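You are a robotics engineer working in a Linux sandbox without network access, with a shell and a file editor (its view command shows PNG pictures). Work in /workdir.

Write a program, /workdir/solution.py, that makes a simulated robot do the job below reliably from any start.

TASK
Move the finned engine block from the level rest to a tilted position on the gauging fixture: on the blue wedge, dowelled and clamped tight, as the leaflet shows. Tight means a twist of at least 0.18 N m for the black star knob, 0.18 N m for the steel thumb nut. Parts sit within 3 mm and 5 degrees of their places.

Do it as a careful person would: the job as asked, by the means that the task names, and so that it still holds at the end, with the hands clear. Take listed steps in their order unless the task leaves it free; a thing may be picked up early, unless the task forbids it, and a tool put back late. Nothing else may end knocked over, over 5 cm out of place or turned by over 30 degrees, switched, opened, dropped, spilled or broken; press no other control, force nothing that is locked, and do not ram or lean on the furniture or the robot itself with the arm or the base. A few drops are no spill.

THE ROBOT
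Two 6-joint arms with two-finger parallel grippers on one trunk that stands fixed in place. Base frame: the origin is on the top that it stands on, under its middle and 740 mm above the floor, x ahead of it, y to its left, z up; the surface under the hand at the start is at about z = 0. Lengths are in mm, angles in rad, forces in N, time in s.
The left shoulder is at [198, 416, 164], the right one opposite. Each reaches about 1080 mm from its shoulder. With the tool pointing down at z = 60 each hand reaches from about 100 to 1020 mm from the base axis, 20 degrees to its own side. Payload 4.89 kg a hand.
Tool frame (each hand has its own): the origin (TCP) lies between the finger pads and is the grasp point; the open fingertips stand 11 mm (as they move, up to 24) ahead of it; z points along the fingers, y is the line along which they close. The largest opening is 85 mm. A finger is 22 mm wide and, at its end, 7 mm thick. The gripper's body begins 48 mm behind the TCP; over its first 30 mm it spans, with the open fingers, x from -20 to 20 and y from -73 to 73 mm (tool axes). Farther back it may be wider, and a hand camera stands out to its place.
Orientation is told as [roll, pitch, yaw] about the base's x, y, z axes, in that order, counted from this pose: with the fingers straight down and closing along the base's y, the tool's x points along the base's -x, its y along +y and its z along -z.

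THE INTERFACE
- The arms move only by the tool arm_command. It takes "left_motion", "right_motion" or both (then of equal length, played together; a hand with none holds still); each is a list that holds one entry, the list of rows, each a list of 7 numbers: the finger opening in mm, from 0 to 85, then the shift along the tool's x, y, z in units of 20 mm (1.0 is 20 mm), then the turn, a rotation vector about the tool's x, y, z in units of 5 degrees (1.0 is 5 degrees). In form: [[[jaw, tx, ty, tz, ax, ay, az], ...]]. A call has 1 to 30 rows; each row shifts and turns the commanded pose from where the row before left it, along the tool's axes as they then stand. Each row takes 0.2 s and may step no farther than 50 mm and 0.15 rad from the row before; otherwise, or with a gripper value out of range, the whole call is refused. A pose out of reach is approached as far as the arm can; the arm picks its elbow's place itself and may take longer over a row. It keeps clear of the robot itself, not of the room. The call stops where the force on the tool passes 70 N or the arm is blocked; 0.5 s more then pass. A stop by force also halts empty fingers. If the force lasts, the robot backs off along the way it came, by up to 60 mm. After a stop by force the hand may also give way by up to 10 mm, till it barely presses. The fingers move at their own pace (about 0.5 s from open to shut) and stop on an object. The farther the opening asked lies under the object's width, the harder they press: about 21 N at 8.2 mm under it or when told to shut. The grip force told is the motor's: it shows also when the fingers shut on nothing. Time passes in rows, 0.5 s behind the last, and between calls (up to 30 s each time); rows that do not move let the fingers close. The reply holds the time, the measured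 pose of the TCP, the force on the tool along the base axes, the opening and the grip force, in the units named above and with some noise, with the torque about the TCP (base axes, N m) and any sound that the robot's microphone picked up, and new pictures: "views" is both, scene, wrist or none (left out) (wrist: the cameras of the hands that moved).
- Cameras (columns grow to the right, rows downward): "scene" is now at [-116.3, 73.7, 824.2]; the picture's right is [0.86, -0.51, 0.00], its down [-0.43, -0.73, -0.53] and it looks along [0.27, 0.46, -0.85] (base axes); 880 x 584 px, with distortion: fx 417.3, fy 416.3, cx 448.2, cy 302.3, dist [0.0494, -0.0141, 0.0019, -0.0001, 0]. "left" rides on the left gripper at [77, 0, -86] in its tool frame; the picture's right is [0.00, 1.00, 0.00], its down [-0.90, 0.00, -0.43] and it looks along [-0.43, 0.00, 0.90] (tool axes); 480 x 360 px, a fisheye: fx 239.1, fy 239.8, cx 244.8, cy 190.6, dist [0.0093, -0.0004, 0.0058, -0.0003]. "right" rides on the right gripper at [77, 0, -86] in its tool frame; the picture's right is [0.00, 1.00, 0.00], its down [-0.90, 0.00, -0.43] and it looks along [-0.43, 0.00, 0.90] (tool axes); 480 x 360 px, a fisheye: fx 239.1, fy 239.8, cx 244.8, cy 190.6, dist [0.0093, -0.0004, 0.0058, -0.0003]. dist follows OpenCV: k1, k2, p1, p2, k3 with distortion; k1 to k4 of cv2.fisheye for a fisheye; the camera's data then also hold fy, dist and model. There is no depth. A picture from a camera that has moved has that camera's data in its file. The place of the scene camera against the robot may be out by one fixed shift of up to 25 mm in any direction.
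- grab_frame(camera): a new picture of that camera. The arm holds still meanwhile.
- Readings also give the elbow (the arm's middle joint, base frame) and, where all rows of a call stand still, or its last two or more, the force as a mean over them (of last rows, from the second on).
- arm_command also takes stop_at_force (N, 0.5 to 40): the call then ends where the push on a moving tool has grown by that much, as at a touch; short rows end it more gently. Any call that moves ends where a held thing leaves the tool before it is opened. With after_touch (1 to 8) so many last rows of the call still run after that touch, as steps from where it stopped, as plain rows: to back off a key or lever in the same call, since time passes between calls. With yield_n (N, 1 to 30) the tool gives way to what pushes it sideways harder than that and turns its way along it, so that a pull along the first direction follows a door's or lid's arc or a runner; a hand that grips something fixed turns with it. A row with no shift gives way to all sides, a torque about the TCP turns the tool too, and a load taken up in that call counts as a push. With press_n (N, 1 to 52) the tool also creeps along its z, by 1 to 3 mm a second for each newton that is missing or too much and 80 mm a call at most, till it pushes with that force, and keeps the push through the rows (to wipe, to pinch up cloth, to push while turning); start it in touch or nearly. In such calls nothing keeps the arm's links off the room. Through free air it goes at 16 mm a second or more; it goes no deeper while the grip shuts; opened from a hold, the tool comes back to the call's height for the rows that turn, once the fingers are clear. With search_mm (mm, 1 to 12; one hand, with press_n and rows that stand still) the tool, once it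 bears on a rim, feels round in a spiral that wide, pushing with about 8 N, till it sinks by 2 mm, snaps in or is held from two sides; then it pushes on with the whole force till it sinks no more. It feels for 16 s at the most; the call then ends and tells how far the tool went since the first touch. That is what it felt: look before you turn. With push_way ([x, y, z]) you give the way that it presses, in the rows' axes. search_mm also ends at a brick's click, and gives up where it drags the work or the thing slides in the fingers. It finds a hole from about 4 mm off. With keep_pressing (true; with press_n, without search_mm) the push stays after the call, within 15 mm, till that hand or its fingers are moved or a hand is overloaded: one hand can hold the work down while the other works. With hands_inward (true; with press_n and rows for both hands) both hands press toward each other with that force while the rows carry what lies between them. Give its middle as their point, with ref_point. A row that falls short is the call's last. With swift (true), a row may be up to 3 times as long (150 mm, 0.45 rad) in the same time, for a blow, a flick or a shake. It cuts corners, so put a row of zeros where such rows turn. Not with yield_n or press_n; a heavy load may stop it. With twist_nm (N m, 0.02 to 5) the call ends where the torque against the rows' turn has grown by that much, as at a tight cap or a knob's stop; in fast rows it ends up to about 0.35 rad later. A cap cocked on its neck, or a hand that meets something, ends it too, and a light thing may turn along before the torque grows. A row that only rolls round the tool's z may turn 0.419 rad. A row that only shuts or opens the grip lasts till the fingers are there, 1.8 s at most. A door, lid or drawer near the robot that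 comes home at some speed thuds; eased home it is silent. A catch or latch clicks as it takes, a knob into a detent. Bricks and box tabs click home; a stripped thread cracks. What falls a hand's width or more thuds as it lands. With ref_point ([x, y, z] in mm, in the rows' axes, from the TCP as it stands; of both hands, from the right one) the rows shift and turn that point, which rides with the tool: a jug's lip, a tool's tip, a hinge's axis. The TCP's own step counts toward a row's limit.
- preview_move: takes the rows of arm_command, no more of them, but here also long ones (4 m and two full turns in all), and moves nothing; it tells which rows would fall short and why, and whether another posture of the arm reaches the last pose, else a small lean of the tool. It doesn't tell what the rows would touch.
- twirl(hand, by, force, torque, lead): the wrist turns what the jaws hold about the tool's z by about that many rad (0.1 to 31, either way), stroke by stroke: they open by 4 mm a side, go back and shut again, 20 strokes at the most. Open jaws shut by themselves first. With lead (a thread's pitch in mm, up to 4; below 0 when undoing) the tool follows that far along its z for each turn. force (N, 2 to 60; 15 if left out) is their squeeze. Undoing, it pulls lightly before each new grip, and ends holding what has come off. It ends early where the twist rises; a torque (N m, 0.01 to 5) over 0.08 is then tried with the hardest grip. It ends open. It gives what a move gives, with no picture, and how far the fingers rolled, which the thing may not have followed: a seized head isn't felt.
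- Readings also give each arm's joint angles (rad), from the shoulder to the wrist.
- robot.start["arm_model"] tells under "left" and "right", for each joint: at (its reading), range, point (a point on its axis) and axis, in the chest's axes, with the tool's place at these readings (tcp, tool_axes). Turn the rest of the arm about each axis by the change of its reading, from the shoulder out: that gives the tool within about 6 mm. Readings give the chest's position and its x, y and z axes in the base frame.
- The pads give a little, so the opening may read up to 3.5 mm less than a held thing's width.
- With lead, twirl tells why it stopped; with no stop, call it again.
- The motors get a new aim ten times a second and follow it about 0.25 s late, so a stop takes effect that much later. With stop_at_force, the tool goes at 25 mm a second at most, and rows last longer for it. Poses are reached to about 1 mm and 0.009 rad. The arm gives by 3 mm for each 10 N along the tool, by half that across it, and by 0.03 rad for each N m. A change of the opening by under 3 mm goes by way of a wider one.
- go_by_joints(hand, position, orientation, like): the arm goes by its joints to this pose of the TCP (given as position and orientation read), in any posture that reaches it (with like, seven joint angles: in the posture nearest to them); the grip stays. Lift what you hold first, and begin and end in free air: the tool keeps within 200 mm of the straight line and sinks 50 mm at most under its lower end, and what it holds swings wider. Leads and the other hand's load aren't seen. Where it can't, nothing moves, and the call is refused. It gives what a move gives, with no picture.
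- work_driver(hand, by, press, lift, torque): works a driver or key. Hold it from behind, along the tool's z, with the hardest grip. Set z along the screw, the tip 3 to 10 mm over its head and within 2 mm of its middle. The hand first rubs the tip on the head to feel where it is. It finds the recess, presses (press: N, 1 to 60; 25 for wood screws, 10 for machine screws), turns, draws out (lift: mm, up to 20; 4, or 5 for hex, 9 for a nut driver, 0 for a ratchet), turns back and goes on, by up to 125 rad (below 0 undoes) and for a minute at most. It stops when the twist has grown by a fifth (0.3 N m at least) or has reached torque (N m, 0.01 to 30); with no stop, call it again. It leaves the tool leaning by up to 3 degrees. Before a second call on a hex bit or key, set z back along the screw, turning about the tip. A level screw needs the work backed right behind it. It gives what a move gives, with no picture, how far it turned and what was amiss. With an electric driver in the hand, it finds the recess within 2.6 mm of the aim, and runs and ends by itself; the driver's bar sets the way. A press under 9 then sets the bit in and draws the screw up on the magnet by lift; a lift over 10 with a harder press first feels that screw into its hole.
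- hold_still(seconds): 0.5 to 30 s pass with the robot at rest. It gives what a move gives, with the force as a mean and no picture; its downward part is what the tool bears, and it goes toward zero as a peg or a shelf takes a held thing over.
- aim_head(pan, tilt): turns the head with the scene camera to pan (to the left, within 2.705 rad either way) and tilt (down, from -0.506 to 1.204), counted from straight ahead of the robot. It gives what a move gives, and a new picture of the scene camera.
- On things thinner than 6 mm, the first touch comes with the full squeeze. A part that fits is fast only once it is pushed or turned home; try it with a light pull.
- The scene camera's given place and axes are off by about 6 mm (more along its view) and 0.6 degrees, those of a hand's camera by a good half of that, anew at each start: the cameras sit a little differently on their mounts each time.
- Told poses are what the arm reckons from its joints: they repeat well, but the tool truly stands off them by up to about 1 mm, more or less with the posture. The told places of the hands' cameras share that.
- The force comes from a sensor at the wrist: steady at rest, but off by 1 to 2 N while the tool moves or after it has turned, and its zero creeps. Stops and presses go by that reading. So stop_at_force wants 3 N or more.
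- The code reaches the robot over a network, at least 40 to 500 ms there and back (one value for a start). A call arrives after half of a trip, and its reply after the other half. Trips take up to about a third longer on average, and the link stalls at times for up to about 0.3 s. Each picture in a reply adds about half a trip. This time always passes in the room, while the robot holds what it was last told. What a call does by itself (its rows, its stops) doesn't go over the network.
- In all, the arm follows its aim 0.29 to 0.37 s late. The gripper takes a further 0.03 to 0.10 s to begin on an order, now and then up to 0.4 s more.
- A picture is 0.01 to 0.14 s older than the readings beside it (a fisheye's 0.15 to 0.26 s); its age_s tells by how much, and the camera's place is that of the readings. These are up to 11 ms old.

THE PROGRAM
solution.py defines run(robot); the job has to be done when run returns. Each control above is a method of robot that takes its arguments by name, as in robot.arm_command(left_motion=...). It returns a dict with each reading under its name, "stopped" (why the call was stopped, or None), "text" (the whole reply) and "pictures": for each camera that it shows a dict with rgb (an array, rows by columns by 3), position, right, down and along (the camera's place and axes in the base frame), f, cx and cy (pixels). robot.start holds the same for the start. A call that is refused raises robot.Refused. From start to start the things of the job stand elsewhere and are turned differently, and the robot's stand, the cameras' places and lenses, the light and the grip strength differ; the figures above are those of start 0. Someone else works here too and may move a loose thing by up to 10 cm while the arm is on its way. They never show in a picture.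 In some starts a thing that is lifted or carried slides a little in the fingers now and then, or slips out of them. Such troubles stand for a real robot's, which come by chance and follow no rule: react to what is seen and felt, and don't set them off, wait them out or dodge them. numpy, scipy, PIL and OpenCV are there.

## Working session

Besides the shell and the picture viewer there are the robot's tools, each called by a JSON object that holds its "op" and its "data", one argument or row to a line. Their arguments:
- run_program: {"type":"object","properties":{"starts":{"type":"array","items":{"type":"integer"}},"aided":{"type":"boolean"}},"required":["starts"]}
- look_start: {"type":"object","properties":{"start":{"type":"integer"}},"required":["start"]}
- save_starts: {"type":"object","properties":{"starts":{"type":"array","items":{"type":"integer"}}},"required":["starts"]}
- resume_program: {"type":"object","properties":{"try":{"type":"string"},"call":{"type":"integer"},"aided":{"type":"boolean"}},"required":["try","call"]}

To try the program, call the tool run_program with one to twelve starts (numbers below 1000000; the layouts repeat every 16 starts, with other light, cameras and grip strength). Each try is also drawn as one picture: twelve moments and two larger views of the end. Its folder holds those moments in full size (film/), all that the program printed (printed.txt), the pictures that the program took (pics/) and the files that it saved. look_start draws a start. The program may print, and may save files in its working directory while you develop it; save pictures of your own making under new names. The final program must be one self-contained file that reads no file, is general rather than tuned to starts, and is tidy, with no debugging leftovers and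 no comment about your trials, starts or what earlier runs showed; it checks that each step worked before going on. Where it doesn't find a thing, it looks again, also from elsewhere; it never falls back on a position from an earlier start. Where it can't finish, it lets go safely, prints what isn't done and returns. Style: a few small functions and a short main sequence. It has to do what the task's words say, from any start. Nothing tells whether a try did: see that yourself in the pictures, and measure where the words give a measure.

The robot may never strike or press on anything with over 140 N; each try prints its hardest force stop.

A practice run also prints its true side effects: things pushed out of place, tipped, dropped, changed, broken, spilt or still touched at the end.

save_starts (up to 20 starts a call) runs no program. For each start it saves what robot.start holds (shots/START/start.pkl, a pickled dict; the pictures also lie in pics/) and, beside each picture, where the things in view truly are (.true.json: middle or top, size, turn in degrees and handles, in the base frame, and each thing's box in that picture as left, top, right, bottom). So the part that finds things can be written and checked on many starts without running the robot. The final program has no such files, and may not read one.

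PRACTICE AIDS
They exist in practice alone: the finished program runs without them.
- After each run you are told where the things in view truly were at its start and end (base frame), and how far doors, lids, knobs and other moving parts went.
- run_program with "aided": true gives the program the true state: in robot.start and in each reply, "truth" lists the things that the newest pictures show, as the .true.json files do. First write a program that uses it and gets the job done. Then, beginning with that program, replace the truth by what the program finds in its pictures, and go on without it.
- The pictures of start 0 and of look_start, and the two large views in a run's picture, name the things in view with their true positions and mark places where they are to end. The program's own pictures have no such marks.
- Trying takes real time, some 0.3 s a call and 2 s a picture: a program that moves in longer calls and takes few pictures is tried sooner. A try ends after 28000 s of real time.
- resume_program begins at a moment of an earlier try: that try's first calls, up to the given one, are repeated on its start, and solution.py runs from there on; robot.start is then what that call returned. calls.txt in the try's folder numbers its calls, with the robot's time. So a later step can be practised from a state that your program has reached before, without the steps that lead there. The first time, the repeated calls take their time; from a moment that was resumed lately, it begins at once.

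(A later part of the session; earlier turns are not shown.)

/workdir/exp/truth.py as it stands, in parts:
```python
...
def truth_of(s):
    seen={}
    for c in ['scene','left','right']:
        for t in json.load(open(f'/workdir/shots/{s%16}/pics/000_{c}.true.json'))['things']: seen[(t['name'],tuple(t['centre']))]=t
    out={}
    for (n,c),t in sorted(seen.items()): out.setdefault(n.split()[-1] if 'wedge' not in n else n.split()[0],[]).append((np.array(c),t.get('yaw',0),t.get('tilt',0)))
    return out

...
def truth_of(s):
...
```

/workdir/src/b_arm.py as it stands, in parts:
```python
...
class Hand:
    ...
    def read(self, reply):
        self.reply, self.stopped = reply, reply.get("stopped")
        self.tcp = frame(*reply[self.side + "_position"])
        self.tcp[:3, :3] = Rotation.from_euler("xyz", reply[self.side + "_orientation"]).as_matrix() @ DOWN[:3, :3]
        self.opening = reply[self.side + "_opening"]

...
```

```bash
cd /workdir && cat src/e_find.py src/f_bench.py
```

```text
# ---------------------------------------------------------------- finding things

CELL = 4
CELLS = np.stack(np.meshgrid(np.arange(0.0, 800, CELL), np.arange(-480.0, 1240, CELL), 0, indexing="ij"), -1)[:, :, 0]
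CEILING = np.clip(90 + 1.4 * (CELLS[..., 0] - 260), 90, 280)
WALL = 400
TINTS = np.array([[0.1, 0.08], [0.3, -0.5], [-0.11, 0.49], [0.78, 0.04]])
FEET = np.array([SHOULDER[:2], SHOULDER[:2] * [1, -1], HEAD_POLE[0][0, :2]])
FROM_FEET = (norm(CELLS[..., None, :2] - FEET, axis=-1) - (85, 120, 130)).min(-1)


class Clues:
    """What one picture shows that is neither bare bench nor a thing already recognised."""

    def __init__(self, view, bench_tint):
        tint = view.tint - bench_tint
        self.view, self.grain, self.open = view, view.grain.copy(), view.free > 0
        self.bare = self.open & (norm(tint, axis=2) < 0.06) & (abs(view.grain) < 0.2)
        self.colour = np.where(self.bare, -1, norm(tint[:, :, None] - TINTS, axis=3).argmin(2))

    def silhouette(self, shape, pose):
        mask = np.zeros_like(self.view.free)
        for corners in shape.corners:
            rim = put(pose, np.linspace(corners, corners[:, None], 7).reshape(-1, 3) if len(corners) < 9 else corners)
            cv2.fillConvexPoly(mask, cv2.convexHull(self.view.project(rim).round().astype(np.int32)), 1)
        return mask

    def strike_out(self, shape, pose):
        mask = cv2.dilate(self.silhouette(shape, pose), np.ones((5, 5), np.uint8)) > 0
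        self.grain[mask], self.open[mask] = 0, False

    def see_through(self, shape, pose):
        """Strike out only the edges and the plain top of a thing that others may stand on."""
        silhouette, brightness = self.silhouette(shape, pose), self.view.image.mean(2)
        inside = silhouette * self.view.free > 0
        if inside.any():
            self.colour[inside & (abs(brightness - np.median(brightness[inside])) < 0.2) & (abs(self.grain) < 0.2)] = -1
        mask = cv2.morphologyEx(silhouette, cv2.MORPH_GRADIENT, np.ones((5, 5), np.uint8))
        for pixel in self.view.outline(shape, pose)[1].round().astype(int):
            cv2.circle(mask, pixel, 3, 1, -1)
        self.grain[mask > 0], self.open[mask > 0] = 0, False

    def agreement(self, shape, pose, shifts):
        """How well the picture's edges run along the shape's, for each small shift of it."""
        outline = self.view.outline(shape, pose)
        points, pixels, normals, weights = (column[::len(outline[0]) // 80 + 1] for column in outline)
        points = put(pose, points)
        slopes = self.view.project((points + np.eye(3)[:, None]).reshape(-1, 3)).reshape(3, -1) - pixels.ravel()
        moved = pixels + (shifts @ slopes).reshape(len(shifts), -1, 2)
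        along = (sample(self.grain, moved) @ (weights * (normals @ [1, -1j]) ** 2)).real
        return along / np.maximum(sample(self.open, moved) @ weights, max(0.75 * weights.sum(), 8))


def clues_in(views):
    """The bench's tint is the commonest one in the pictures."""
    tints = np.vstack([view.tint[view.free > 0][::20] for view in views])
    middle = np.median(tints, 0)
    for _ in range(10):
        middle = tints[norm(tints - middle, axis=1) < 0.07].mean(0)
    return [Clues(view, middle) for view in views]


def carve(clues):
    """How high things may stand over each cell: up to where some picture shows bare bench behind."""
    heights, taken = 0 * CEILING, CEILING > 0
    for z in range(4, 280, 8):
        for clue in clues:
            taken[taken] = ~sample(clue.bare, clue.view.project(np.float32(CELLS[taken] + z * UP)))
        taken &= z < CEILING
        heights[taken] = z + 4
    return heights


def walled(heights):
    """Add a wall along the far end of the bare bench."""
    end = CELLS[(heights == 0).sum(1) > 60, 0, 0].max(initial=600)
    return np.where(CELLS[..., 0] > end - 40, WALL, heights)


def vote(clues, points, colours):
    """For a map of points, the share of the pictures that show something of these colours there."""
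    seen = ayes = 0
    for clue in clues:
        pixels = clue.view.project(np.float32(points.reshape(-1, 3)))
        counts = sample(clue.open, pixels)
        seen, ayes = seen + counts, ayes + (counts & np.isin(sample(clue.colour, pixels), colours))
    return np.float32(ayes / np.maximum(seen, 1)).reshape(points.shape[:2])


def steepest(clues, point, count=4):
    """The pictures that show a point from the steepest."""
    clues = [clue for clue in clues if sample(clue.view.free, clue.view.project(point + ring(25, 0, corners=4))).all()]
    return sorted(clues, key=lambda clue: angle(clue.view.camera()[:3, 3] - point, UP))[:count]


def search(shape, attitudes, spots, clues):
    """For each patch of the spots and each attitude, the best score and pose; the best of all first."""
    found = []
    while len(spots):
        close = norm(spots - spots[0], axis=1) < 100
        patch, spots, middle = spots[close], spots[~close], spots[close].mean(0)
        near = steepest(clues, middle)
        for attitude in attitudes if near else ():
            scores = sum(clue.agreement(shape, frame(*middle) @ attitude, patch - middle) for clue in near) / max(len(near), 2)
            found.append((scores.max(), frame(*patch[scores.argmax()]) @ attitude))
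    return sorted(found, key=lambda one: -one[0])


def tilts(degrees):
    return [frame(rx=degrees * np.cos(way), ry=degrees * np.sin(way)) for way in np.arange(8) * np.pi / 4]


def around(point, reach, step, lifts=(0,)):
    offsets = np.arange(-reach, reach + 1, step)
    return point + np.stack(np.meshgrid(offsets, offsets, lifts), -1).reshape(-1, 3)


def find_oblong(inside, outside, length, width):
    """The pose, up to a half turn, of the oblong that best covers `inside` and has `outside` round it."""
    size, best = int(norm(inside.shape)), (-np.inf, None)
    box = np.array([length, width]) // CELL // 2 * 2 + 1
    for yaw in np.arange(0, 180, 1.5):
        place = frame(*np.array(inside.shape) / 2, rz=yaw) @ frame(-size / 2, -size / 2)
        within, without = (cv2.warpAffine(np.float32(mask.T), place[:2, [0, 1, 3]], (size, size), flags=cv2.WARP_INVERSE_MAP)
                           for mask in (inside, outside))
        rim = cv2.boxFilter(without, -1, box + 8, normalize=False) - cv2.boxFilter(without, -1, box, normalize=False)
        _, score, _, at = cv2.minMaxLoc(2 * cv2.blur(within, box) + rim / np.float32(np.prod(box + 8) - np.prod(box)))
        if score > best[0]:
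            best = score, frame(*CELLS[0, 0] + CELL * (place @ frame(*at))[:3, 3], rz=yaw)
    return best[1]


def find_large(kind, oblong_pose, views, clues, **how):
    """Fit a large thing whose outline is roughly known; returns its pose and the share of its edges found."""
    attitudes = [frame(rz=numbers(oblong_pose)[5] + half + turn) @ resting(kind.shape) for half in (0, 180) for turn in (-2, 0, 2)]
    rough = search(kind.shape, attitudes, around(oblong_pose[:3, 3], 16, 2), clues)
    if not rough:
        raise Trouble(f"the {kind.name} is not in view")
    return fit(kind.shape, rough[0][1], views, (5, 5, 0.5, 0.1, 0.1, 1), reaches=(8, 6, 4, 3, 2, 1.5), **how)


def small_places(clues, ground):
    """The cells away from the robot's feet and from things far larger than a part."""
    busy = np.uint8(cv2.blur(vote(clues, ground + 8 * UP, range(len(TINTS))), (3, 3)) > 0.4)
    large = cv2.dilate(cv2.erode(busy, np.ones((39, 39), np.uint8)), np.ones((43, 43), np.uint8))
    return (large == 0) & (FROM_FEET > 0)


def tilted(shape, found, clues):
    """Search on from the best level poses, for a large part that leans on something."""
    results = []
    for _, pose in found[:8]:
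        middle = centre(shape, pose)
        attitudes = [wobble @ frame(*-middle) @ pose for wobble in tilts(11) + tilts(22)]
        results += search(shape, attitudes, around(middle, 15, 3, (-6, -2, 2, 6, 10)), clues)
    return sorted(results, key=lambda one: -one[0])


def find_part(kind, clues, ground, allowed, doubted):
    """The poses that a part may have at its likeliest place, one for each way to rest; none if it is not seen."""
    found = []
    for rest in kind.rests:
        votes = vote(clues, ground + UP * min(25, centre(kind.shape, rest)[2]), [kind.colour])
        spots = ground[allowed & (cv2.blur(votes, (int(kind.core / CELL),) * 2) > 0.55)]
        if kind.core < 20:
            spots = (spots[:, None] + around(0, 1, 2)).reshape(-1, 3)
        yaws = kind.spins if abs(rest[2, 2]) > 0.99 else range(0, 360, 15 if kind.core < 20 else 6)
        found.append(search(kind.shape, [frame(rz=yaw) @ rest for yaw in yaws], spots, clues))
    if kind.core > 20:
        found.append(tilted(kind.shape, found[0], clues))
    places = [(score, centre(kind.shape, pose)) for ones in found for score, pose in ones]
    places = [(score - 0.12 * sum(norm(middle - point) < 25 for point in doubted), middle) for score, middle in places]
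    score, middle = max(places, key=lambda one: one[0], default=(0, None))
    if score < 0.2:
        return []
    return [pose for ones in found for pose in [pose for _, pose in ones if norm(centre(kind.shape, pose) - middle) < 25][:1]]


class Relief:
    """Things of unknown shape, given by how high they stand over each cell."""

    solids = ()

    def __init__(self, heights):
        coarse = cv2.dilate(np.where((heights > 0) & (FROM_FEET > 20), heights, -1.0), np.ones((3, 3)))[::2, ::2]
        self.gaps = distance_transform_edt(coarse[..., None] < np.arange(0, WALL, 2 * CELL), sampling=2 * CELL)

    def distance(self, points, within):
        return map_coordinates(self.gaps, (points - CELLS[0, 0]).T / (2 * CELL), order=1, mode="nearest").clip(0, within)


def footprints(things, margin):
    """Which cells lie under the things or within the margin of that."""
    mask = np.zeros(CEILING.shape, np.uint8)
    for shape, pose in things:
        corners = (put(pose, np.vstack(shape.corners)) - CELLS[0, 0]) / CELL
        cv2.fillConvexPoly(mask, cv2.convexHull(corners[:, 1::-1].round().astype(np.int32)), 1)
    return cv2.distanceTransform(1 - mask, cv2.DIST_L2, 5) * CELL <= margin


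# ---------------------------------------------------------------- what is known of the bench

LOOKOUTS = [(190, 930), (400, 950), (450, 720), (260, 740), (380, 500), (380, 300), (280, 120), (430, 0), (320, -200)]


class Bench:
    """The two hands, the job's parts in the leaflet's order, and what else stands about."""

    def __init__(self, robot):
        self.left, self.right = Hand(robot, "left"), Hand(robot, "right")
        self.left.other, self.right.other = self.right, self.left
        self.fixture, self.leaflet = Part(FIXTURE, fitted=True), Part(LEAFLET, fitted=True)
        wedge = Part(WEDGE, self.fixture, frame(z=PLATE_TOP))
        self.job = [wedge, Part(NUT, self.fixture, frame(STUD_X, 0, PLATE_TOP + 8)),
                    *(Part(DOWEL, wedge, FACE @ frame(x, 0, -12)) for x in (-DOWEL_X, DOWEL_X)),
                    Part(BLOCK, wedge, FACE), Part(DISC, wedge, FACE @ frame(z=73)), Part(KNOB, wedge, FACE @ frame(z=88))]
        self.parts = [self.fixture, self.leaflet, Part(RED_WEDGE), Part(HOLDER), *self.job]
        self.relief, self.doubted, self.surveys = Relief(CEILING), [], 0

    def things(self, *without):
        known = [(part.kind.shape, part.pose) for part in self.parts if part.pose is not None and part not in without]
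        return [(self.relief, EYE), *known]

    def seat(self, part):
        return part.pose if part.support is None else self.seat(part.support) @ part.seat

    def travel(self, hand, goal, load=None):
        path = hand.route(goal, self.things(), load)
        log("  travel", hand.side, None if path is None else len(path), numbers(goal @ DOWN))  #D
        if path is None:
            raise Trouble(f"the {hand.side} hand finds no free way")
        if not hand.play([*path, path[-1]]) or norm((hand.tcp - goal)[:3, 3]) > 6:
            raise Trouble(f"the {hand.side} hand was stopped on its way: {hand.stopped}")

    def park(self, hand):
        self.travel(hand, hand.mirrored(skeleton(PARKED[None])[0][0]))

    def view(self):
        hand = self.left
        return View(hand.snap(), hand.tcp, hand.opening, np.vstack([hand.balls(), self.right.balls()]))

    def look(self, point, distance, yaws):
        """Pictures of a point, one from about each yaw that can be reached."""
        hand, views = self.left, []
        slants = [(0, EYE)] + [(degrees / 4, tilt) for degrees in (12, 24, 36) for tilt in tilts(degrees)]
        for yaw in yaws:
            costs, poses = zip(*[(cost + abs(turn) / 10 + back / 10, frame(*point) @ tilt @ frame(z=distance + back, rz=yaw + turn) @ DOWN)
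                                 for cost, tilt in slants for turn in (0, -20, 20, -45, 45) for back in (0, 60)])
            room = np.minimum(*(hand.leeway(np.array(poses), opening, self.things()) for opening in (hand.opening, 85)))
            for best in np.argsort(costs - np.minimum(room, 15))[:6]:
                if room[best] > 6 and hand.route(poses[best], self.things()) is not None:
                    self.travel(hand, poses[best])
                    if hand.jaw < 85:
                        hand.set_jaw(85)
                    views.append(self.view())
                    break
        if not views:
            raise Trouble("the hand finds no place to look from")
        return views

    def sweep(self):
        """Pictures of the whole bench from above, from other places each time."""
        hand, views, change = self.left, [], (0, 1, -1)[self.surveys % 3]
        self.surveys += 1
        for x, y in LOOKOUTS[::1 if hand.tcp[1, 3] > 400 else -1]:
            pose = frame(x + 20 * abs(change), y + 50 * change, 310, ry=25 if x < 330 else 10) @ frame(rz=25 * change) @ DOWN
            if hand.leeway(pose[None], 85, self.things())[0] > 3 and hand.route(pose, self.things()) is not None:
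                self.travel(hand, pose)
                if hand.jaw < 85:
                    hand.set_jaw(85)
                views.append(self.view())
        if not views:
            raise Trouble("the hand finds no place to look from")
        return views

    def find_fixture(self, views):
        """Find the fixture, and by its known shape the camera's true place on the hand."""
        View.mount, clues = views[0].told_mount, clues_in(views)
        heights = carve(clues)
        pose, share = find_large(FIXTURE, find_oblong(heights > 0, heights == 0, 406, 126), views, clues, calibrate=True)
        if share > 0.45:
            self.relief = Relief(walled(carve(clues)))
            views = views + self.look(put(pose, np.array([[60, 0, PLATE_TOP]]))[0], 130, (-135, -45, 45, 135))
            pose, share = fit(FIXTURE.shape, pose, views, (5, 5, 0.5, 0.1, 0.1, 1), reaches=(12, 8, 6, 4, 3, 2, 1.5, 1.5), calibrate=True)
        log("fixture %.2f" % share, numbers(pose), "mount", numbers(inv(views[0].told_mount) @ View.mount), len(views))  #D
        if share < 0.5:
            raise Trouble("the fixture is not found")
        self.fixture.pose = pose

    def take_stock(self, views):
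        """Find the things that are not yet fitted, the plainest first."""
        clues, ground = clues_in(views), CELLS.copy()
        heights = walled(carve(clues))
        tall = (heights > 60) & (norm(CELLS - self.fixture.pose[:3, 3], axis=2) < 480) & (heights < WALL)
        pose, share = find_large(LEAFLET, find_oblong(tall, heights == 0, 200, 426), views, clues)
        self.leaflet.pose = pose if share > 0.5 else None
        for level in (PLATE_TOP, PAD_TOP):
            points = put(inv(self.fixture.pose), CELLS.reshape(-1, 3) + (level - 2) * UP)
            ground[FIXTURE.shape.distance(points, 1).reshape(heights.shape) == 0, 2] = level
        loose = sorted((part for part in self.parts if not part.fitted), key=lambda part: PLAINEST.index(part.kind))
        for part in loose:
            part.pose = None
        for clue in clues:
            clue.see_through(FIXTURE.shape, self.fixture.pose)
            for thing in self.things(self.fixture)[1:]:
                clue.strike_out(*thing)
        allowed = small_places(clues, ground) & (heights < WALL)
        for part in loose:
            part.guesses = find_part(part.kind, clues, ground, allowed, self.doubted)
            if part.guesses:
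                near = [clue.view for clue in steepest(clues, part.guesses[0][:3, 3])]
                part.pose, share = part.kind.settle(part.guesses, near, self.things())
                log("  found", part.kind.name, "%.2f" % share, len(part.guesses), told(part.kind, part.pose))  #D
                for clue in clues:
                    clue.strike_out(part.kind.shape, part.pose)
        heights[footprints(self.things()[1:], 32) & (heights < WALL)] = 0
        self.relief = Relief(cv2.morphologyEx(heights, cv2.MORPH_OPEN, np.ones((3, 3))))

    def survey(self):
        views = self.sweep()
        if self.fixture.pose is None:
            self.find_fixture(views)
        self.take_stock(views)

    def inspect(self, part):
        """Measure a part from two sides, where it was last seen or else at its seat."""
        kind = part.kind
        guesses = part.guesses + [part.pose] if part.pose is not None else [self.seat(part) @ frame(z=z) for z in {0, kind.thread}]
        point = centre(kind.shape, guesses[-1])
        views = self.look(point, 130 if kind.core > 20 else 80, (-50, 50))
        pose, share = kind.settle(guesses, views, self.things(part))
        log("inspect", kind.name, "%.2f" % share, told(kind, pose), "seat", numbers(inv(self.seat(part)) @ pose), now(self.left))  #D
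        show("inspect", views, kind, pose, guesses=guesses, things=self.things(part))  #D
        if share < 0.35:
            self.doubted.append(point)
            raise Trouble(f"the {kind.name} is not where it was expected")
        part.pose, part.guesses = pose, []
```

```bash
cd /workdir && cat src/g_skills.py src/h_main.py
```

```text
# ---------------------------------------------------------------- taking and leaving parts

SPREAD, BACK_OFF, HOVER = 16, 50, 15


@dataclass
class Place:
    """Poses in which a part may be left, and how far it is slid into them against `up`."""
    poses: np.ndarray
    up: np.ndarray
    sink: float
    is_seat: bool = False


def seat_for(bench, part):
    seat = bench.seat(part)
    return Place(seat @ np.array(ROUND if part.kind.thread else part.kind.turns), seat[:3, 2], part.kind.sink, True)


def rests_for(bench, part):
    """Roomy places on the bare bench: for the part standing upright, then lying so that it can be stood up."""
    points, things = CELLS[50::10, ::10].reshape(-1, 3), bench.things(part)
    gaps = np.min([shape.distance(put(inv(pose), points + 8 * UP), 100) for shape, pose in things], 0)
    merits = np.minimum(gaps, FROM_FEET[50::10, ::10].ravel() - 50) - 0.1 * norm(points - bench.fixture.pose[:3, 3], axis=1)
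    places = []
    for rest, turns in zip(part.kind.rests, ([EYE], HALF_TURN)):
        poses = np.array([frame(*point) @ yaw @ rest @ turn
                          for point in points[np.argsort(-merits)[:3]] for yaw in ROUND[::2] for turn in turns])
        good = room_gap(carried(poses, part.kind.shape.balls(EYE)), things) > 20
        if len(turns) > 1:
            onward = np.array([turn @ grip for turn in turns for cost, grip in part.kind.grips if cost < 9])
            good &= np.isfinite(roominess(bench.left, part.kind, poses[:, None] @ onward, things, 50 * UP)).any(1)
        places.append(Place(poses[good], UP, 20))
    return places


def roominess(hand, kind, tools, things, lift):
    """How good each of an array of tool poses is to take or leave a part in; -inf where there is no room."""
    poses, wide = tools.reshape(-1, 4, 4), kind.width + SPREAD
    scores = -0.3 * abs(np.nan_to_num(joints_for(poses)[:, 5]))
    for moved, opening in ((poses, kind.width), (poses, wide), (poses @ frame(z=-BACK_OFF), wide), (shifted(poses, lift), kind.width)):
        left = np.isfinite(scores)
        room = hand.leeway(moved[left], opening, things)
        scores[left] += np.where(room > 1, np.minimum(room, 12) / 4, -np.inf)
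    return scores.reshape(tools.shape[:-2])


def way_out(bench, part):
    """How a part is lifted clear: along its seat's axis if it is on that, else straight up."""
    seat = bench.seat(part)
    offset = (inv(seat) @ part.pose)[:3]
    on_axis = norm(offset[:2, 3]) < 8 and abs(offset[2, 2]) > 0.95
    return seat[:3, 2] * max(part.kind.sink + HOVER - offset[2, 3], 20) if on_axis else 50 * UP


def choose_grip(bench, part, places):
    """A grip by which the part can be taken, and left at the first place that allows it; and the part's turn for it."""
    kind, things = part.kind, bench.things(part)
    costs, grips = map(np.array, zip(*kind.grips))
    turned = part.pose @ np.array(kind.turns)
    taking = roominess(bench.left, kind, turned[:, None] @ grips, things, way_out(bench, part)) - costs
    usable = np.isfinite(taking).any(0)
    for place in places:
        leaving = roominess(bench.left, kind, place.poses[:, None] @ grips[usable], things, place.up * (place.sink + HOVER))
        scores = taking[:, usable] + leaving.max(0, initial=-np.inf)
        if np.isfinite(scores).any():
            turn, grip = np.unravel_index(scores.argmax(), scores.shape)
            log("grip", kind.name, "seat" if place.is_seat else "rest", "%.1f take %.1f cost %.1f" % (scores.max(), taking[:, usable][turn, grip], costs[usable][grip]), usable.sum())  #D
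            return grips[usable][grip], turned[turn]
    raise Trouble(f"there is no room to take the {kind.name}")


def take(bench, part, grip, pose):
    """Look once more from just before the part, close the fingers on it and lift it."""
    hand, kind, lift = bench.left, part.kind, way_out(bench, part)
    hand.set_jaw(kind.width + SPREAD)
    bench.travel(hand, pose @ grip @ frame(z=-BACK_OFF))
    view = bench.view()
    before = pose  #D
    pose, share = fit(kind.shape, pose, [view], (2, 2, 0.2, 0.1, 0.1, 1), bench.things(part))
    log("take", kind.name, "%.2f" % share, numbers(inv(before) @ pose), now(hand))  #D
    show("take", [view], kind, pose, before=before, things=bench.things(part))  #D
    if share < 0.3:
        raise Trouble(f"the {kind.name} has been moved")
    tool = pose @ grip
    if not (hand.slide(tool, stop_at_force=10) and hand.slide(tool)):
        raise Trouble(f"the hand met something on its way to the {kind.name}")
    hand.set_jaw(0)
    log("  shut", numbers(inv(tool) @ hand.tcp), now(hand))  #D
    if abs(hand.opening - kind.width) > 5:
        hand.set_jaw(kind.width + SPREAD)
        raise Trouble(f"the fingers missed the {kind.name}")
    part.pose, part.held = None, inv(grip @ frame(*numbers(inv(tool) @ hand.tcp) * [1, 0, 1, 0, 1, 0]))
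    if not hand.slide(shifted(hand.tcp, lift), 8):
        raise Trouble(f"the {kind.name} did not come along: {hand.stopped}")


def check_hold(bench, part, view):
    """Measure how the part lies in the fingers, where it may have sunk or swung; tells whether it was seen there."""
    hand, kind = bench.left, part.kind
    if not hand.holds():
        raise Trouble(f"the {kind.name} has slipped out of the fingers")
    x, _, z = -UP @ hand.tcp[:3, :3]
    pads = hand.tcp @ frame(z=fingertip(kind.width) - 11, ry=np.degrees(np.arctan2(x, z)))
    results = [fit(kind.shape, hand.tcp @ part.held, [view], (0.4, 0.3, 0.3, 0.3, 0.3, 2), bench.things(), pads, (3, 2, 1.5))]
    for sunk, swung in ((0, 0), (5, 0), (10, 0), (0, 12), (0, -12), (5, 12), (5, -12)):
        guess = pads @ frame(z=sunk, ry=swung) @ inv(pads) @ hand.tcp @ part.held
        pose, share = fit(kind.shape, guess, [view], (0.6, 0.3, 3, 1, 5, 4), bench.things(), pads)
        results.append((pose, share - 0.12 - 0.05 * bool(sunk or swung)))
    pose, share = max(results, key=lambda one: one[1])
    log("  hold", np.array([one[1] for one in results]), numbers(inv(pads) @ pose @ inv(hand.tcp @ part.held) @ pads), now(hand))  #D
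    show("hold", [view], kind, pose, held=part.held, things=bench.things())  #D
    if share > 0.3:
        part.held = inv(hand.tcp) @ pose
    return share > 0.3


def choose_goal(bench, part, places):
    """The first place that the part can be left at as it is held, and a roomy pose there that needs little turning."""
    hand = bench.left
    for place in places:
        tools = place.poses @ inv(part.held)
        scores = roominess(hand, part.kind, tools, bench.things(), place.up * (place.sink + HOVER))
        scores += [2 * is_near(hand.tcp, shifted(tool, place.up * (place.sink + HOVER))) for tool in tools]
        if np.isfinite(scores).any():
            return place, place.poses[scores.argmax()]
    raise Trouble(f"there is no room to leave the {part.kind.name}")


def is_near(pose, other):
    step = numbers(inv(pose) @ other)
    return norm(step[:3]) < 10 and norm(step[3:]) < 5


def lower(hand, part, place, goal):
    """Slide the held part down into its place, feeling for the hole if need be; tells whether it got there."""
    tool, thread = goal @ inv(part.held), part.kind.thread * place.is_seat

    def height():
        return (hand.tcp - tool)[:3, 3] @ place.up - thread

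    def miss():  #D
        return np.r_[((hand.tcp @ part.held - goal)[:3, 3]) @ place.poses[0][:3, :3], numbers(inv(goal) @ hand.tcp @ part.held)[3:]]  #D
    for _ in range(2):
        hand.slide(shifted(tool, place.up * (place.sink + 4)), stop_at_force=8)
    log("  over", miss(), now(hand))  #D
    hand.slide(shifted(tool, place.up * (thread - (4 if place.is_seat else 15))), 4, stop_at_force=5)
    log("  touch %.1f" % height(), miss(), now(hand))  #D
    if place.is_seat and hand.holds():
        hand.press(place.up, 6)
        log("  press %.1f" % height(), miss(), now(hand))  #D
        if height() > 1.5:
            hand.press(place.up, 10, search_mm=4)
            log("  search %.1f" % height(), miss(), now(hand), said(hand))  #D
    return hand.holds() and (-5 < height() < 2.5 or not place.is_seat)


def leave(bench, part, places):
    """Carry the held part to the first of the places that will take it, and let go of it there."""
    hand, kind, misses = bench.left, part.kind, 0
    for _ in range(12):
        view = bench.view()
        sure = check_hold(bench, part, view) and misses < 3
        place, goal = choose_goal(bench, part, [place for place in places if sure or not place.is_seat])
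        hover = shifted(goal @ inv(part.held), place.up * (place.sink + HOVER))
        if not is_near(hand.tcp, hover):
            bench.travel(hand, hover, kind.shape.balls(part.held))
            continue
        if place.is_seat:
            support = bench.seat(part.support)
            others = [*bench.things(part.support), (kind.shape, hand.tcp @ part.held)]
            seen, share = fit(part.support.kind.shape, support, [view], (0.9, 0.9, 0.3, 0.03, 0.03, 0.2), others, frame(*goal[:3, 3]), (3, 2, 1.5))
            log("  local %.2f" % share, numbers(inv(place.poses[0]) @ seen @ inv(support) @ place.poses[0]))  #D
            s2, share = fit(FIXTURE.shape, bench.fixture.pose, [view], (0.9, 0.9, 0.3, 0.03, 0.03, 0.2), [*bench.things(bench.fixture), others[-1]], frame(*goal[:3, 3]), (3, 2, 1.5))  #D
            log("  fixtu %.2f" % share, numbers(inv(place.poses[0]) @ s2 @ inv(bench.fixture.pose) @ place.poses[0]))  #D
            show("local", [view], part.support.kind, seen, things=others)  #D
            goal = seen @ inv(support) @ goal
        if lower(hand, part, place, goal):
            part.pose, part.held = hand.tcp @ part.held, None
            part.guesses = [goal @ frame(z=kind.thread * place.is_seat)]
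            hand.set_jaw(kind.width + SPREAD - 4)
            hand.slide(hand.tcp @ frame(z=-BACK_OFF))
            return
        misses += 1
        hand.slide(hover, 8)
    raise Trouble(f"the {kind.name} could not be put down")


def move(bench, part, places):
    take(bench, part, *choose_grip(bench, part, places))
    leave(bench, part, places)


def let_go(bench):
    """Set down what is held, open the fingers and draw back."""
    for part in bench.job:
        if part.held is not None and bench.left.holds():
            try:
                return leave(bench, part, rests_for(bench, part))
            except Trouble:
                if bench.left.holds():
                    bench.left.slide(shifted(bench.left.tcp, -bench.left.tcp[2, 3] * UP), 10, stop_at_force=5)
        part.held = None
    for hand in (bench.left, bench.right):
        if hand.jaw == 0:
            hand.set_jaw(hand.opening + SPREAD - 4)
        backs = np.array([hand.tcp @ frame(z=-BACK_OFF), shifted(hand.tcp, BACK_OFF * UP)])
        room = hand.leeway(backs, hand.opening, bench.things())
        if hand.tcp[2, 3] < 250 and room.max() > 0:
            hand.slide(backs[np.argmax(room > 0)], stop_at_force=15)


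# ---------------------------------------------------------------- tightening

FINGER_ROOM = 11


class Turner:
    """A hand set along a stud, with the run of yaws over which it has room to turn the part on it clockwise."""

    def __init__(self, hand, kind, seat, things):
        self.hand, self.wide, self.base = hand, kind.width + FINGER_ROOM, seat @ frame(z=kind.finger_height + fingertip(kind.width))
        choices, turns = [], np.arange(0, 720, 5)
        for self.offset in (0, 6):
            self.first = 0
            poses = np.array([self.at(turn) for turn in turns])
            free = np.min([hand.leeway(poses, opening, things) for opening in (kind.width, self.wide)], 0) > 1
            entry = np.min([hand.leeway(poses @ frame(z=-back), self.wide, things) for back in (15, 30, BACK_OFF)], 0)
            for start in range(72):
                count = int(np.cumprod(free[start:start + 35]).sum())
                if count and entry[start:start + count].max() > 1:
                    way_in = entry[start:start + count].argmax()
                    roll = abs(joints_for(hand.mirrored(poses[start + count // 2]))[5])
                    choices.append((5 * count - self.offset - roll, self.offset, turns[start], 5 * (count - 1), 5 * way_in))
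        _, self.offset, self.first, self.span, self.entry = max(choices, default=(0, 0, 0, 0, 0))

    def at(self, turn, down=0):
        return self.base @ frame(z=-down, rz=-self.first - turn) @ DOWN @ frame(self.offset)

    def open_and_roll(self, turn):
        self.hand.set_jaw(self.wide)
        start = (numbers(inv(self.at(0)) @ self.hand.tcp)[5] + 90) % 360 - 90
        self.hand.play([self.at(step) for step in np.linspace(start, turn, int(abs(turn - start) / 8) + 2)])
        self.hand.slide(self.at(turn))

    def centre(self):
        """Shutting on the part draws the hand toward its middle."""
        for turn in (min(self.span, 90), 0):
            self.open_and_roll(turn)
            self.hand.set_jaw(0)
            aim = self.at(turn)
            log("  centre %.2f" % (inv(aim) @ self.hand.tcp)[1, 3], now(self.hand))  #D
            if not self.hand.holds():
                raise Trouble("the fingers shut on nothing at the stud")
            self.base = shifted(self.base, aim[:3, 1] * (inv(aim) @ self.hand.tcp)[1, 3])
        self.open_and_roll(0)

    def stroke(self):
        """Shut, turn, open and roll back in one call; tells whether the part turned freely."""
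        turns = np.linspace(0, self.span, int(self.span / 23) + 2)
        forth = [self.at(turn, turn / 200) for turn in (*turns, self.span)]
        back = [self.at(turn) for turn in turns[::-1]]
        jaws = [0] * len(forth) + [self.wide] * len(back)
        free = self.hand.play(forth + back, jaws, self.at(0), twist_nm=0.17, swift=True)
        log("  stroke %.2f" % self.hand.twist(self.base), numbers(inv(self.at(0)) @ self.hand.tcp), now(self.hand))  #D
        return free

    def proof(self):
        """Turn on in small steps, till the twist is ample or the fingers have slipped past a corner; the most twist met."""
        self.open_and_roll(0)
        idle, most = self.hand.twist(self.base), 0
        self.hand.set_jaw(0)
        twists = []  #D
        for turn in range(0, 36, 3):
            self.hand.play([self.at(turn + 3)], start=self.at(turn))
            most = max(most, self.hand.twist(self.base) - idle)
            twists.append(self.hand.twist(self.base))  #D
            if most > 0.33:
                break
        log("  proof %.2f" % idle, np.array(twists), now(self.hand))  #D
        self.open_and_roll(0)
        return most


def tighten(bench, part):
    """Screw the part down and prove its twist; tells whether it is tight."""
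    kind, seat = part.kind, bench.seat(part)
    turner = Turner(bench.left, kind, seat, bench.things(part))
    if turner.span < 100:
        bench.park(bench.left)
        turner = max(turner, Turner(bench.right, kind, seat, bench.things(part)), key=lambda one: one.span)
    hand, tight = turner.hand, False
    log("tighten", kind.name, hand.side, turner.offset, turner.first, turner.span, turner.entry)  #D
    if turner.span < 40:
        raise Trouble(f"there is no room to turn the {kind.name}")
    hand.set_jaw(turner.wide)
    bench.travel(hand, turner.at(turner.entry, -BACK_OFF))
    if not hand.slide(turner.at(turner.entry), stop_at_force=10):
        raise Trouble(f"the hand met something on its way to the {kind.name}")
    turner.centre()
    for _ in range(int(12 * 360 / turner.span)):
        if not turner.stroke():
            twist = turner.proof()
            tight = twist > 0.33 or (twist > 0.21 and turner.proof() > 0.21)
            if tight:
                break
    turner.open_and_roll(turner.entry)
    hand.slide(turner.at(turner.entry, -BACK_OFF))
    part.guesses = [seat @ frame(z=z) for z in (0, kind.thread / 2)]
    if hand is bench.right:
        bench.park(hand)
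    return tight


# ---------------------------------------------------------------- the job

def height_over_seat(bench, part):
    """How high the part stands over its seat; infinite if it is not square over it."""
    for seat in seat_for(bench, part).poses:
        offset = numbers(inv(seat) @ part.pose)
        if norm(offset[:2]) < 3 and norm(offset[3:5]) < 6 and abs(offset[5]) < 8:
            return abs(offset[2])
    return np.inf


def clear_the_way(bench, keep):
    """Set aside the other loose parts that lie on or beside the wedge's place."""
    to_wedge = inv(bench.seat(bench.job[0]))
    for part in bench.job:
        if part is not keep and not part.fitted and part.pose is not None:
            if WEDGE.shape.distance(put(to_wedge @ part.pose, part.kind.shape.edges[:, :3]), 99).min() < 45:
                bench.inspect(part)
                move(bench, part, rests_for(bench, part))


def install(bench, part):
    """Bring a part onto its seat, and tighten it if it is threaded, till the pictures show it there."""
    kind, tight, lost = part.kind, not part.kind.thread, False
    for _ in range(14):
        try:
            if lost:
                let_go(bench)
                bench.survey()
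                lost = False
            clear_the_way(bench, part)
            bench.inspect(part)
            height = height_over_seat(bench, part)
            if height < 3 and tight:
                part.fitted = True
                return
            if kind.thread and height < kind.thread + 3:
                tight = tighten(bench, part)
            else:
                move(bench, part, [seat_for(bench, part), *rests_for(bench, part)])
        except Trouble as trouble:
            print(f"Looking again, as {trouble}.")
            log("TROUBLE", trouble, now(bench.left))  #D
            lost = True
    raise Trouble(f"the {kind.name} would not go into its place")


def get_ready(bench):
    """Fold the arms up, and look over the bench till all the parts are found."""
    for hand in (bench.right, bench.left):
        hand.fold()
    for _ in range(3):
        try:
            bench.survey()
            if all(part.pose is not None for part in bench.job):
                return
        except Trouble as trouble:
            print(f"Looking again, as {trouble}.")
    if bench.fixture.pose is None:
        raise Trouble("the fixture is not found")


def run(robot):
    bench = Bench(robot)
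    watch(robot, bench)  #D
    try:
        get_ready(bench)
        for part in bench.job:
            install(bench, part)
            log("FITTED", part.kind.name, now(bench.left))  #D
        bench.park(bench.left)
        print("The block is set up on the blue wedge, dowelled and clamped tight.")
    except (Trouble, robot.Refused) as trouble:
        print(f"Stopped, as {trouble}. Not done:", ", ".join(part.kind.name for part in bench.job if not part.fitted) or "parking")
        let_go(bench)
```

```bash
cd /workdir && cat exp/debug.py exp/base.py exp/lg.sh exp/sub.py; ls; ls tries 2>/dev/null | tail -20
```

```text
import time
T0 = time.time()
np.set_printoptions(suppress=True, precision=2, linewidth=220)
LOG = open('log.txt', 'w')
CALLS = [0]
SHOWN = []
RECORD = open('record.pkl', 'wb')
def log(*a): print(*a, file=LOG, flush=True)
def told(kind, pose): return np.r_[centre(kind.shape, pose), np.degrees(np.arctan2(pose[1, 0], pose[0, 0])), angle(pose[:3, 2], UP)].round(1)
def now(h):
    r = h.reply; s = h.side
    return 'c%d t%.0f r%.0f F%s jaw %.1f %s %s' % (CALLS[0], r['t'], time.time() - T0, np.array(r[s + '_ft_force']).round(1), h.opening, (h.stopped or '')[:90], r.get('sound') or '')
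def said(h): return ' '.join(l for l in h.reply['text'].splitlines() if not l.startswith(('left_', 'right_', 'chest', 'head', 't:')))[:300]
def show(tag, views, kind, pose, things=(), **more):
    import pickle
    names = {id(k.shape): k.name for k in PLAINEST + [FIXTURE, LEAFLET]}
    pickle.dump(dict(tag=tag, kind=kind.name, pose=pose, call=CALLS[0], first=len(SHOWN) + 1, mount=View.mount, views=[(v.picture['position'], v.tcp, v.opening) for v in views],
                     things=[(names[id(s)], p) for s, p in things if id(s) in names], **more), RECORD); RECORD.flush()
    for v in views:
        im = cv2.resize(v.picture['rgb'], None, fx=2, fy=2, interpolation=cv2.INTER_CUBIC)
        for q in v.outline(kind.shape, pose, things)[1]: cv2.circle(im, tuple((2 * q + .5).round().astype(int)), 0, (255, 0, 255), -1)
        SHOWN.append(1)
        cv2.imwrite('v%03d_%s_%s.jpg' % (len(SHOWN), tag, kind.name.split()[-1]), im[:, :, ::-1], [cv2.IMWRITE_JPEG_QUALITY, 88])
def watch(robot, bench):
    class Counted:
        def __getattr__(self, name):
            f = getattr(robot, name)
            if name in ('start', 'Refused'): return f
            def g(**k):
                r = f(**k); CALLS[0] += 1
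                if r.get('sound'): log('    SOUND', r['sound'], 'c%d' % CALLS[0])
                return r
            return g
    bench.left.robot = bench.right.robot = Counted()
"offline: loads src + debug stubs; view_of(file, opening)"
import glob, json, pickle, sys
for _f in sorted(glob.glob('/workdir/src/*.py')): exec(compile(open(_f).read(), _f, 'exec'))
np.set_printoptions(suppress=True, precision=2, linewidth=220)
def log(*a): print(*a)
def now(h): return ''
def said(h): return ''
def show(*a): pass
def keep(*a): pass
def told(kind, pose): return np.r_[centre(kind.shape, pose), np.degrees(np.arctan2(pose[1, 0], pose[0, 0])), angle(pose[:3, 2], UP)].round(1)
CAM = frame(77, 0, -86); CAM[:3, :3] = Rotation.from_matrix(np.transpose([[0, 1, 0], [-.9, 0, -.43], [-.43, 0, .9]])).as_matrix()
def view_of(f, opening=85):
    p = json.load(open(f.replace('.png', '.json'))); p['rgb'] = cv2.imread(f)[:, :, ::-1].copy()
    t = frame(*p['position']); t[:3, :3] = Rotation.from_matrix(np.transpose([p[k] for k in ("right", "down", "along")])).as_matrix()
    return View(p, t @ inv(CAM), opening, np.zeros((0, 4)))
def overlay(v, shape, pose, size=120, zoom=3.2, others=(), gamma=.6):
    c = v.project(centre(shape, pose)[None])[0].round().astype(int); h = size // 2
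    raw = cv2.copyMakeBorder(v.picture['rgb'], 400, 400, 400, 400, 0)[c[1] + 400 - h:c[1] + 400 + h, c[0] + 400 - h:c[0] + 400 + h]
    im = cv2.resize((255 * (raw / 255.) ** gamma).astype(np.uint8), None, fx=zoom, fy=zoom, interpolation=cv2.INTER_CUBIC)
    for q in v.outline(shape, pose, others)[1]: cv2.circle(im, tuple(((q - c + h + .5) * zoom - .5).round().astype(int)), 1, (255, 0, 255), -1)
    return im[:, :, ::-1]
def montage(ims, n=4):
    ims = list(ims)
    while len(ims) % n: ims.append(0 * ims[0])
    cv2.imwrite('/workdir/pics/m.png', np.vstack([np.hstack(ims[i:i + n]) for i in range(0, len(ims), n)]))
KINDS = {k.name: k for k in PLAINEST + [FIXTURE, LEAFLET]}
_PICS = {}
def records(run):
    out = []
    with open('/workdir/runs/%s/record.pkl' % run, 'rb') as f:
        while True:
            try: out.append(pickle.load(f)); out[-1]['run'] = run
            except EOFError: return out
def load(r):
    "views, kind, things of a record; sets the mount"
    run = r['run']
    if run not in _PICS:
        F = sorted(glob.glob('/workdir/runs/%s/pics/*_left.json' % run), key=lambda f: int(f.split('/')[-1].split('_')[0])); _PICS[run] = F, np.array([json.load(open(f))['position'] for f in F])
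    F, P = _PICS[run]; View.mount = r['mount'] if norm(r['mount'][:3, 3]) > 50 else CAM @ r['mount']; views = []
    for pos, tcp, opening in r['views']:
        d = norm(P - pos, axis=1); f = F[r.get('pic') or int(d.argmin())]
        p = json.load(open(f)); p['rgb'] = cv2.imread(f.replace('.json', '.png'))[:, :, ::-1].copy()
        v = View(p, tcp, opening, np.zeros((0, 4))); v.file = f; views.append(v)
    return views, KINDS[r['kind']], [(KINDS[n].shape, p) for n, p in r['things']]
def label(im, text):
    im = np.ascontiguousarray(im); cv2.putText(im, text, (4, 16), 0, .5, (0, 255, 255), 1, cv2.LINE_AA); return im
class Fake:
    "a robot that only holds readings"
    def __init__(self, left=PARKED, right=PARKED):
        self.start = {}
        for s, j in (('left', left), ('right', right)): self.start.update(readings(s, j))
def readings(s, j, opening=85.):
    t = skeleton(np.array(j)[None])[0][0]; t = t if s == 'left' else MIRROR @ t @ MIRROR
    return {s + '_position': t[:3, 3], s + '_orientation': Rotation.from_matrix(t[:3, :3] @ DOWN[:3, :3]).as_euler('xyz'), s + '_opening': opening, s + '_joint angles': np.insert(j, 2, 0)}
def place(hand, tcp, opening=85.):
    hand.read({**hand.reply, **readings(hand.side, joints_for(hand.mirrored(tcp)), opening)})
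def pics_views(run, ids):
    "views from a run's left pictures, by their order"
    F = sorted(glob.glob('/workdir/runs/%s/pics/*_left.json' % run), key=lambda f: int(f.split('/')[-1].split('_')[0])); out = []; B = Bench(Fake())
    for i in ids:
        p = json.load(open(F[i])); p['rgb'] = cv2.imread(F[i].replace('.json', '.png'))[:, :, ::-1].copy()
        t = frame(*p['position']); t[:3, :3] = Rotation.from_matrix(np.transpose([p[k] for k in ("right", "down", "along")])).as_matrix()
        place(B.left, t @ inv(CAM)); out.append(View(p, t @ inv(CAM), 85, np.vstack([B.left.balls(), B.right.balls()])))
    return out
def bench_of(run):
    View.mount = None; B = Bench(Fake()); V = pics_views(run, range(1, 14)); look = B.look; B.look = lambda *a: V[9:]
    B.find_fixture(V[:9]); B.take_stock(V[:9]); del B.look
    return B
#!/bin/bash
# lg.sh run_start [from-regex] [n]  -> compact log
grep -v '^  stroke\|^  fixtu' runs/$1/log.txt | sed -e 's/stopped in row/STOP/; s/ (left hand)//; s/the force on the tool changed.*//; s/; the commanded.*//; s/  */ /g; s/\[ /[/g; s/ r[0-9]* F/ F/' | awk -v pat="$2" -v n="${3:-1000}" 'pat==""||$0~pat{on=1} on&&k++<n' | cut -c1-170
def sub(f,a,b,n=1):
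    f='/workdir/'+f; s=open(f).read(); assert s.count(a)>=1,(f,a); open(f,'w').write(s.replace(a,b) if n==0 else s.replace(a,b,n))
def between(f,a,b,new):
    f='/workdir/'+f; s=open(f).read(); i=s.index(a); j=s.index(b,i) if b else len(s); open(f,'w').write(s[:i]+new+s[j:])
__pycache__
build.sh
crops.py
exp
geo.py
lib.py
mont.py
off.py
pics
runs
shots
solution.py
src
start0
summ.py
vis.py
```

```bash
cd /workdir && cat exp/truth.py && ls runs | tail -30 && ls shots | tr '\n' ' ' && python3 - <<'E'
exec(open('exp/truth.py').read())
import os
for s in range(16):
    ss=[k for k in (s,s+16,s+32) if os.path.isdir('shots/%d'%k)][0]
    t=truth_of(ss)
    print(s,' '.join('%s%s'%(k[:5],';'.join('(%d,%d)'%tuple(c[:2]) for c,*_ in v)) for k,v in sorted(t.items())))
E
```

```text
"truth of the 16 layouts as poses (offline only); needs src a"
import json
def truth_of(s):
    seen={}
    for c in ['scene','left','right']:
        for t in json.load(open(f'/workdir/shots/{s%16}/pics/000_{c}.true.json'))['things']: seen[(t['name'],tuple(t['centre']))]=t
    out={}
    for (n,c),t in sorted(seen.items()): out.setdefault(n.split()[-1] if 'wedge' not in n else n.split()[0],[]).append((np.array(c),t.get('yaw',0),t.get('tilt',0)))
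    return out

import glob
_t=truth_of
def truth_of(s):
    T=_t(s)
    for f in glob.glob('/workdir/runs/03[013]_start%d/views.json'%(s%16+16))*(s%16!=8):
        seen={(t['name'],tuple(t['centre'])):t for v in json.load(open(f))[:9] for t in v['truth']}
        new={}
        for (n,c),t in sorted(seen.items()): new.setdefault(n.split()[-1] if 'wedge' not in n else n.split()[0],[]).append((np.array(c),t.get('yaw',0),t.get('tilt',0)))
        T.update(new)
    return T
022_start2
023_start2
024_start2
025_start2
026_start2
027_start2
028_start2
029_start16
029_start17
030_start16
030_start17
031_start18
031_start19
031_start20
031_start22
031_start24
031_start26
031_start27
031_start28
031_start31
033_start21
033_start88
034_start88
035_start2
036_start0
036_start1
036_start10
036_start18
036_start3
036_start4
0 1 10 11 12 13 14 15 2 24 3 32 33 34 35 36 37 38 39 4 40 41 42 43 44 45 46 47 5 56 6 7 72 8 88 9 Traceback (most recent call last):
  File "<stdin>", line 5, in <module>
  File "<string>", line 14, in truth_of
  File "<string>", line 8, in truth_of
NameError: name 'np' is not defined. Did you mean: 'n'?
```

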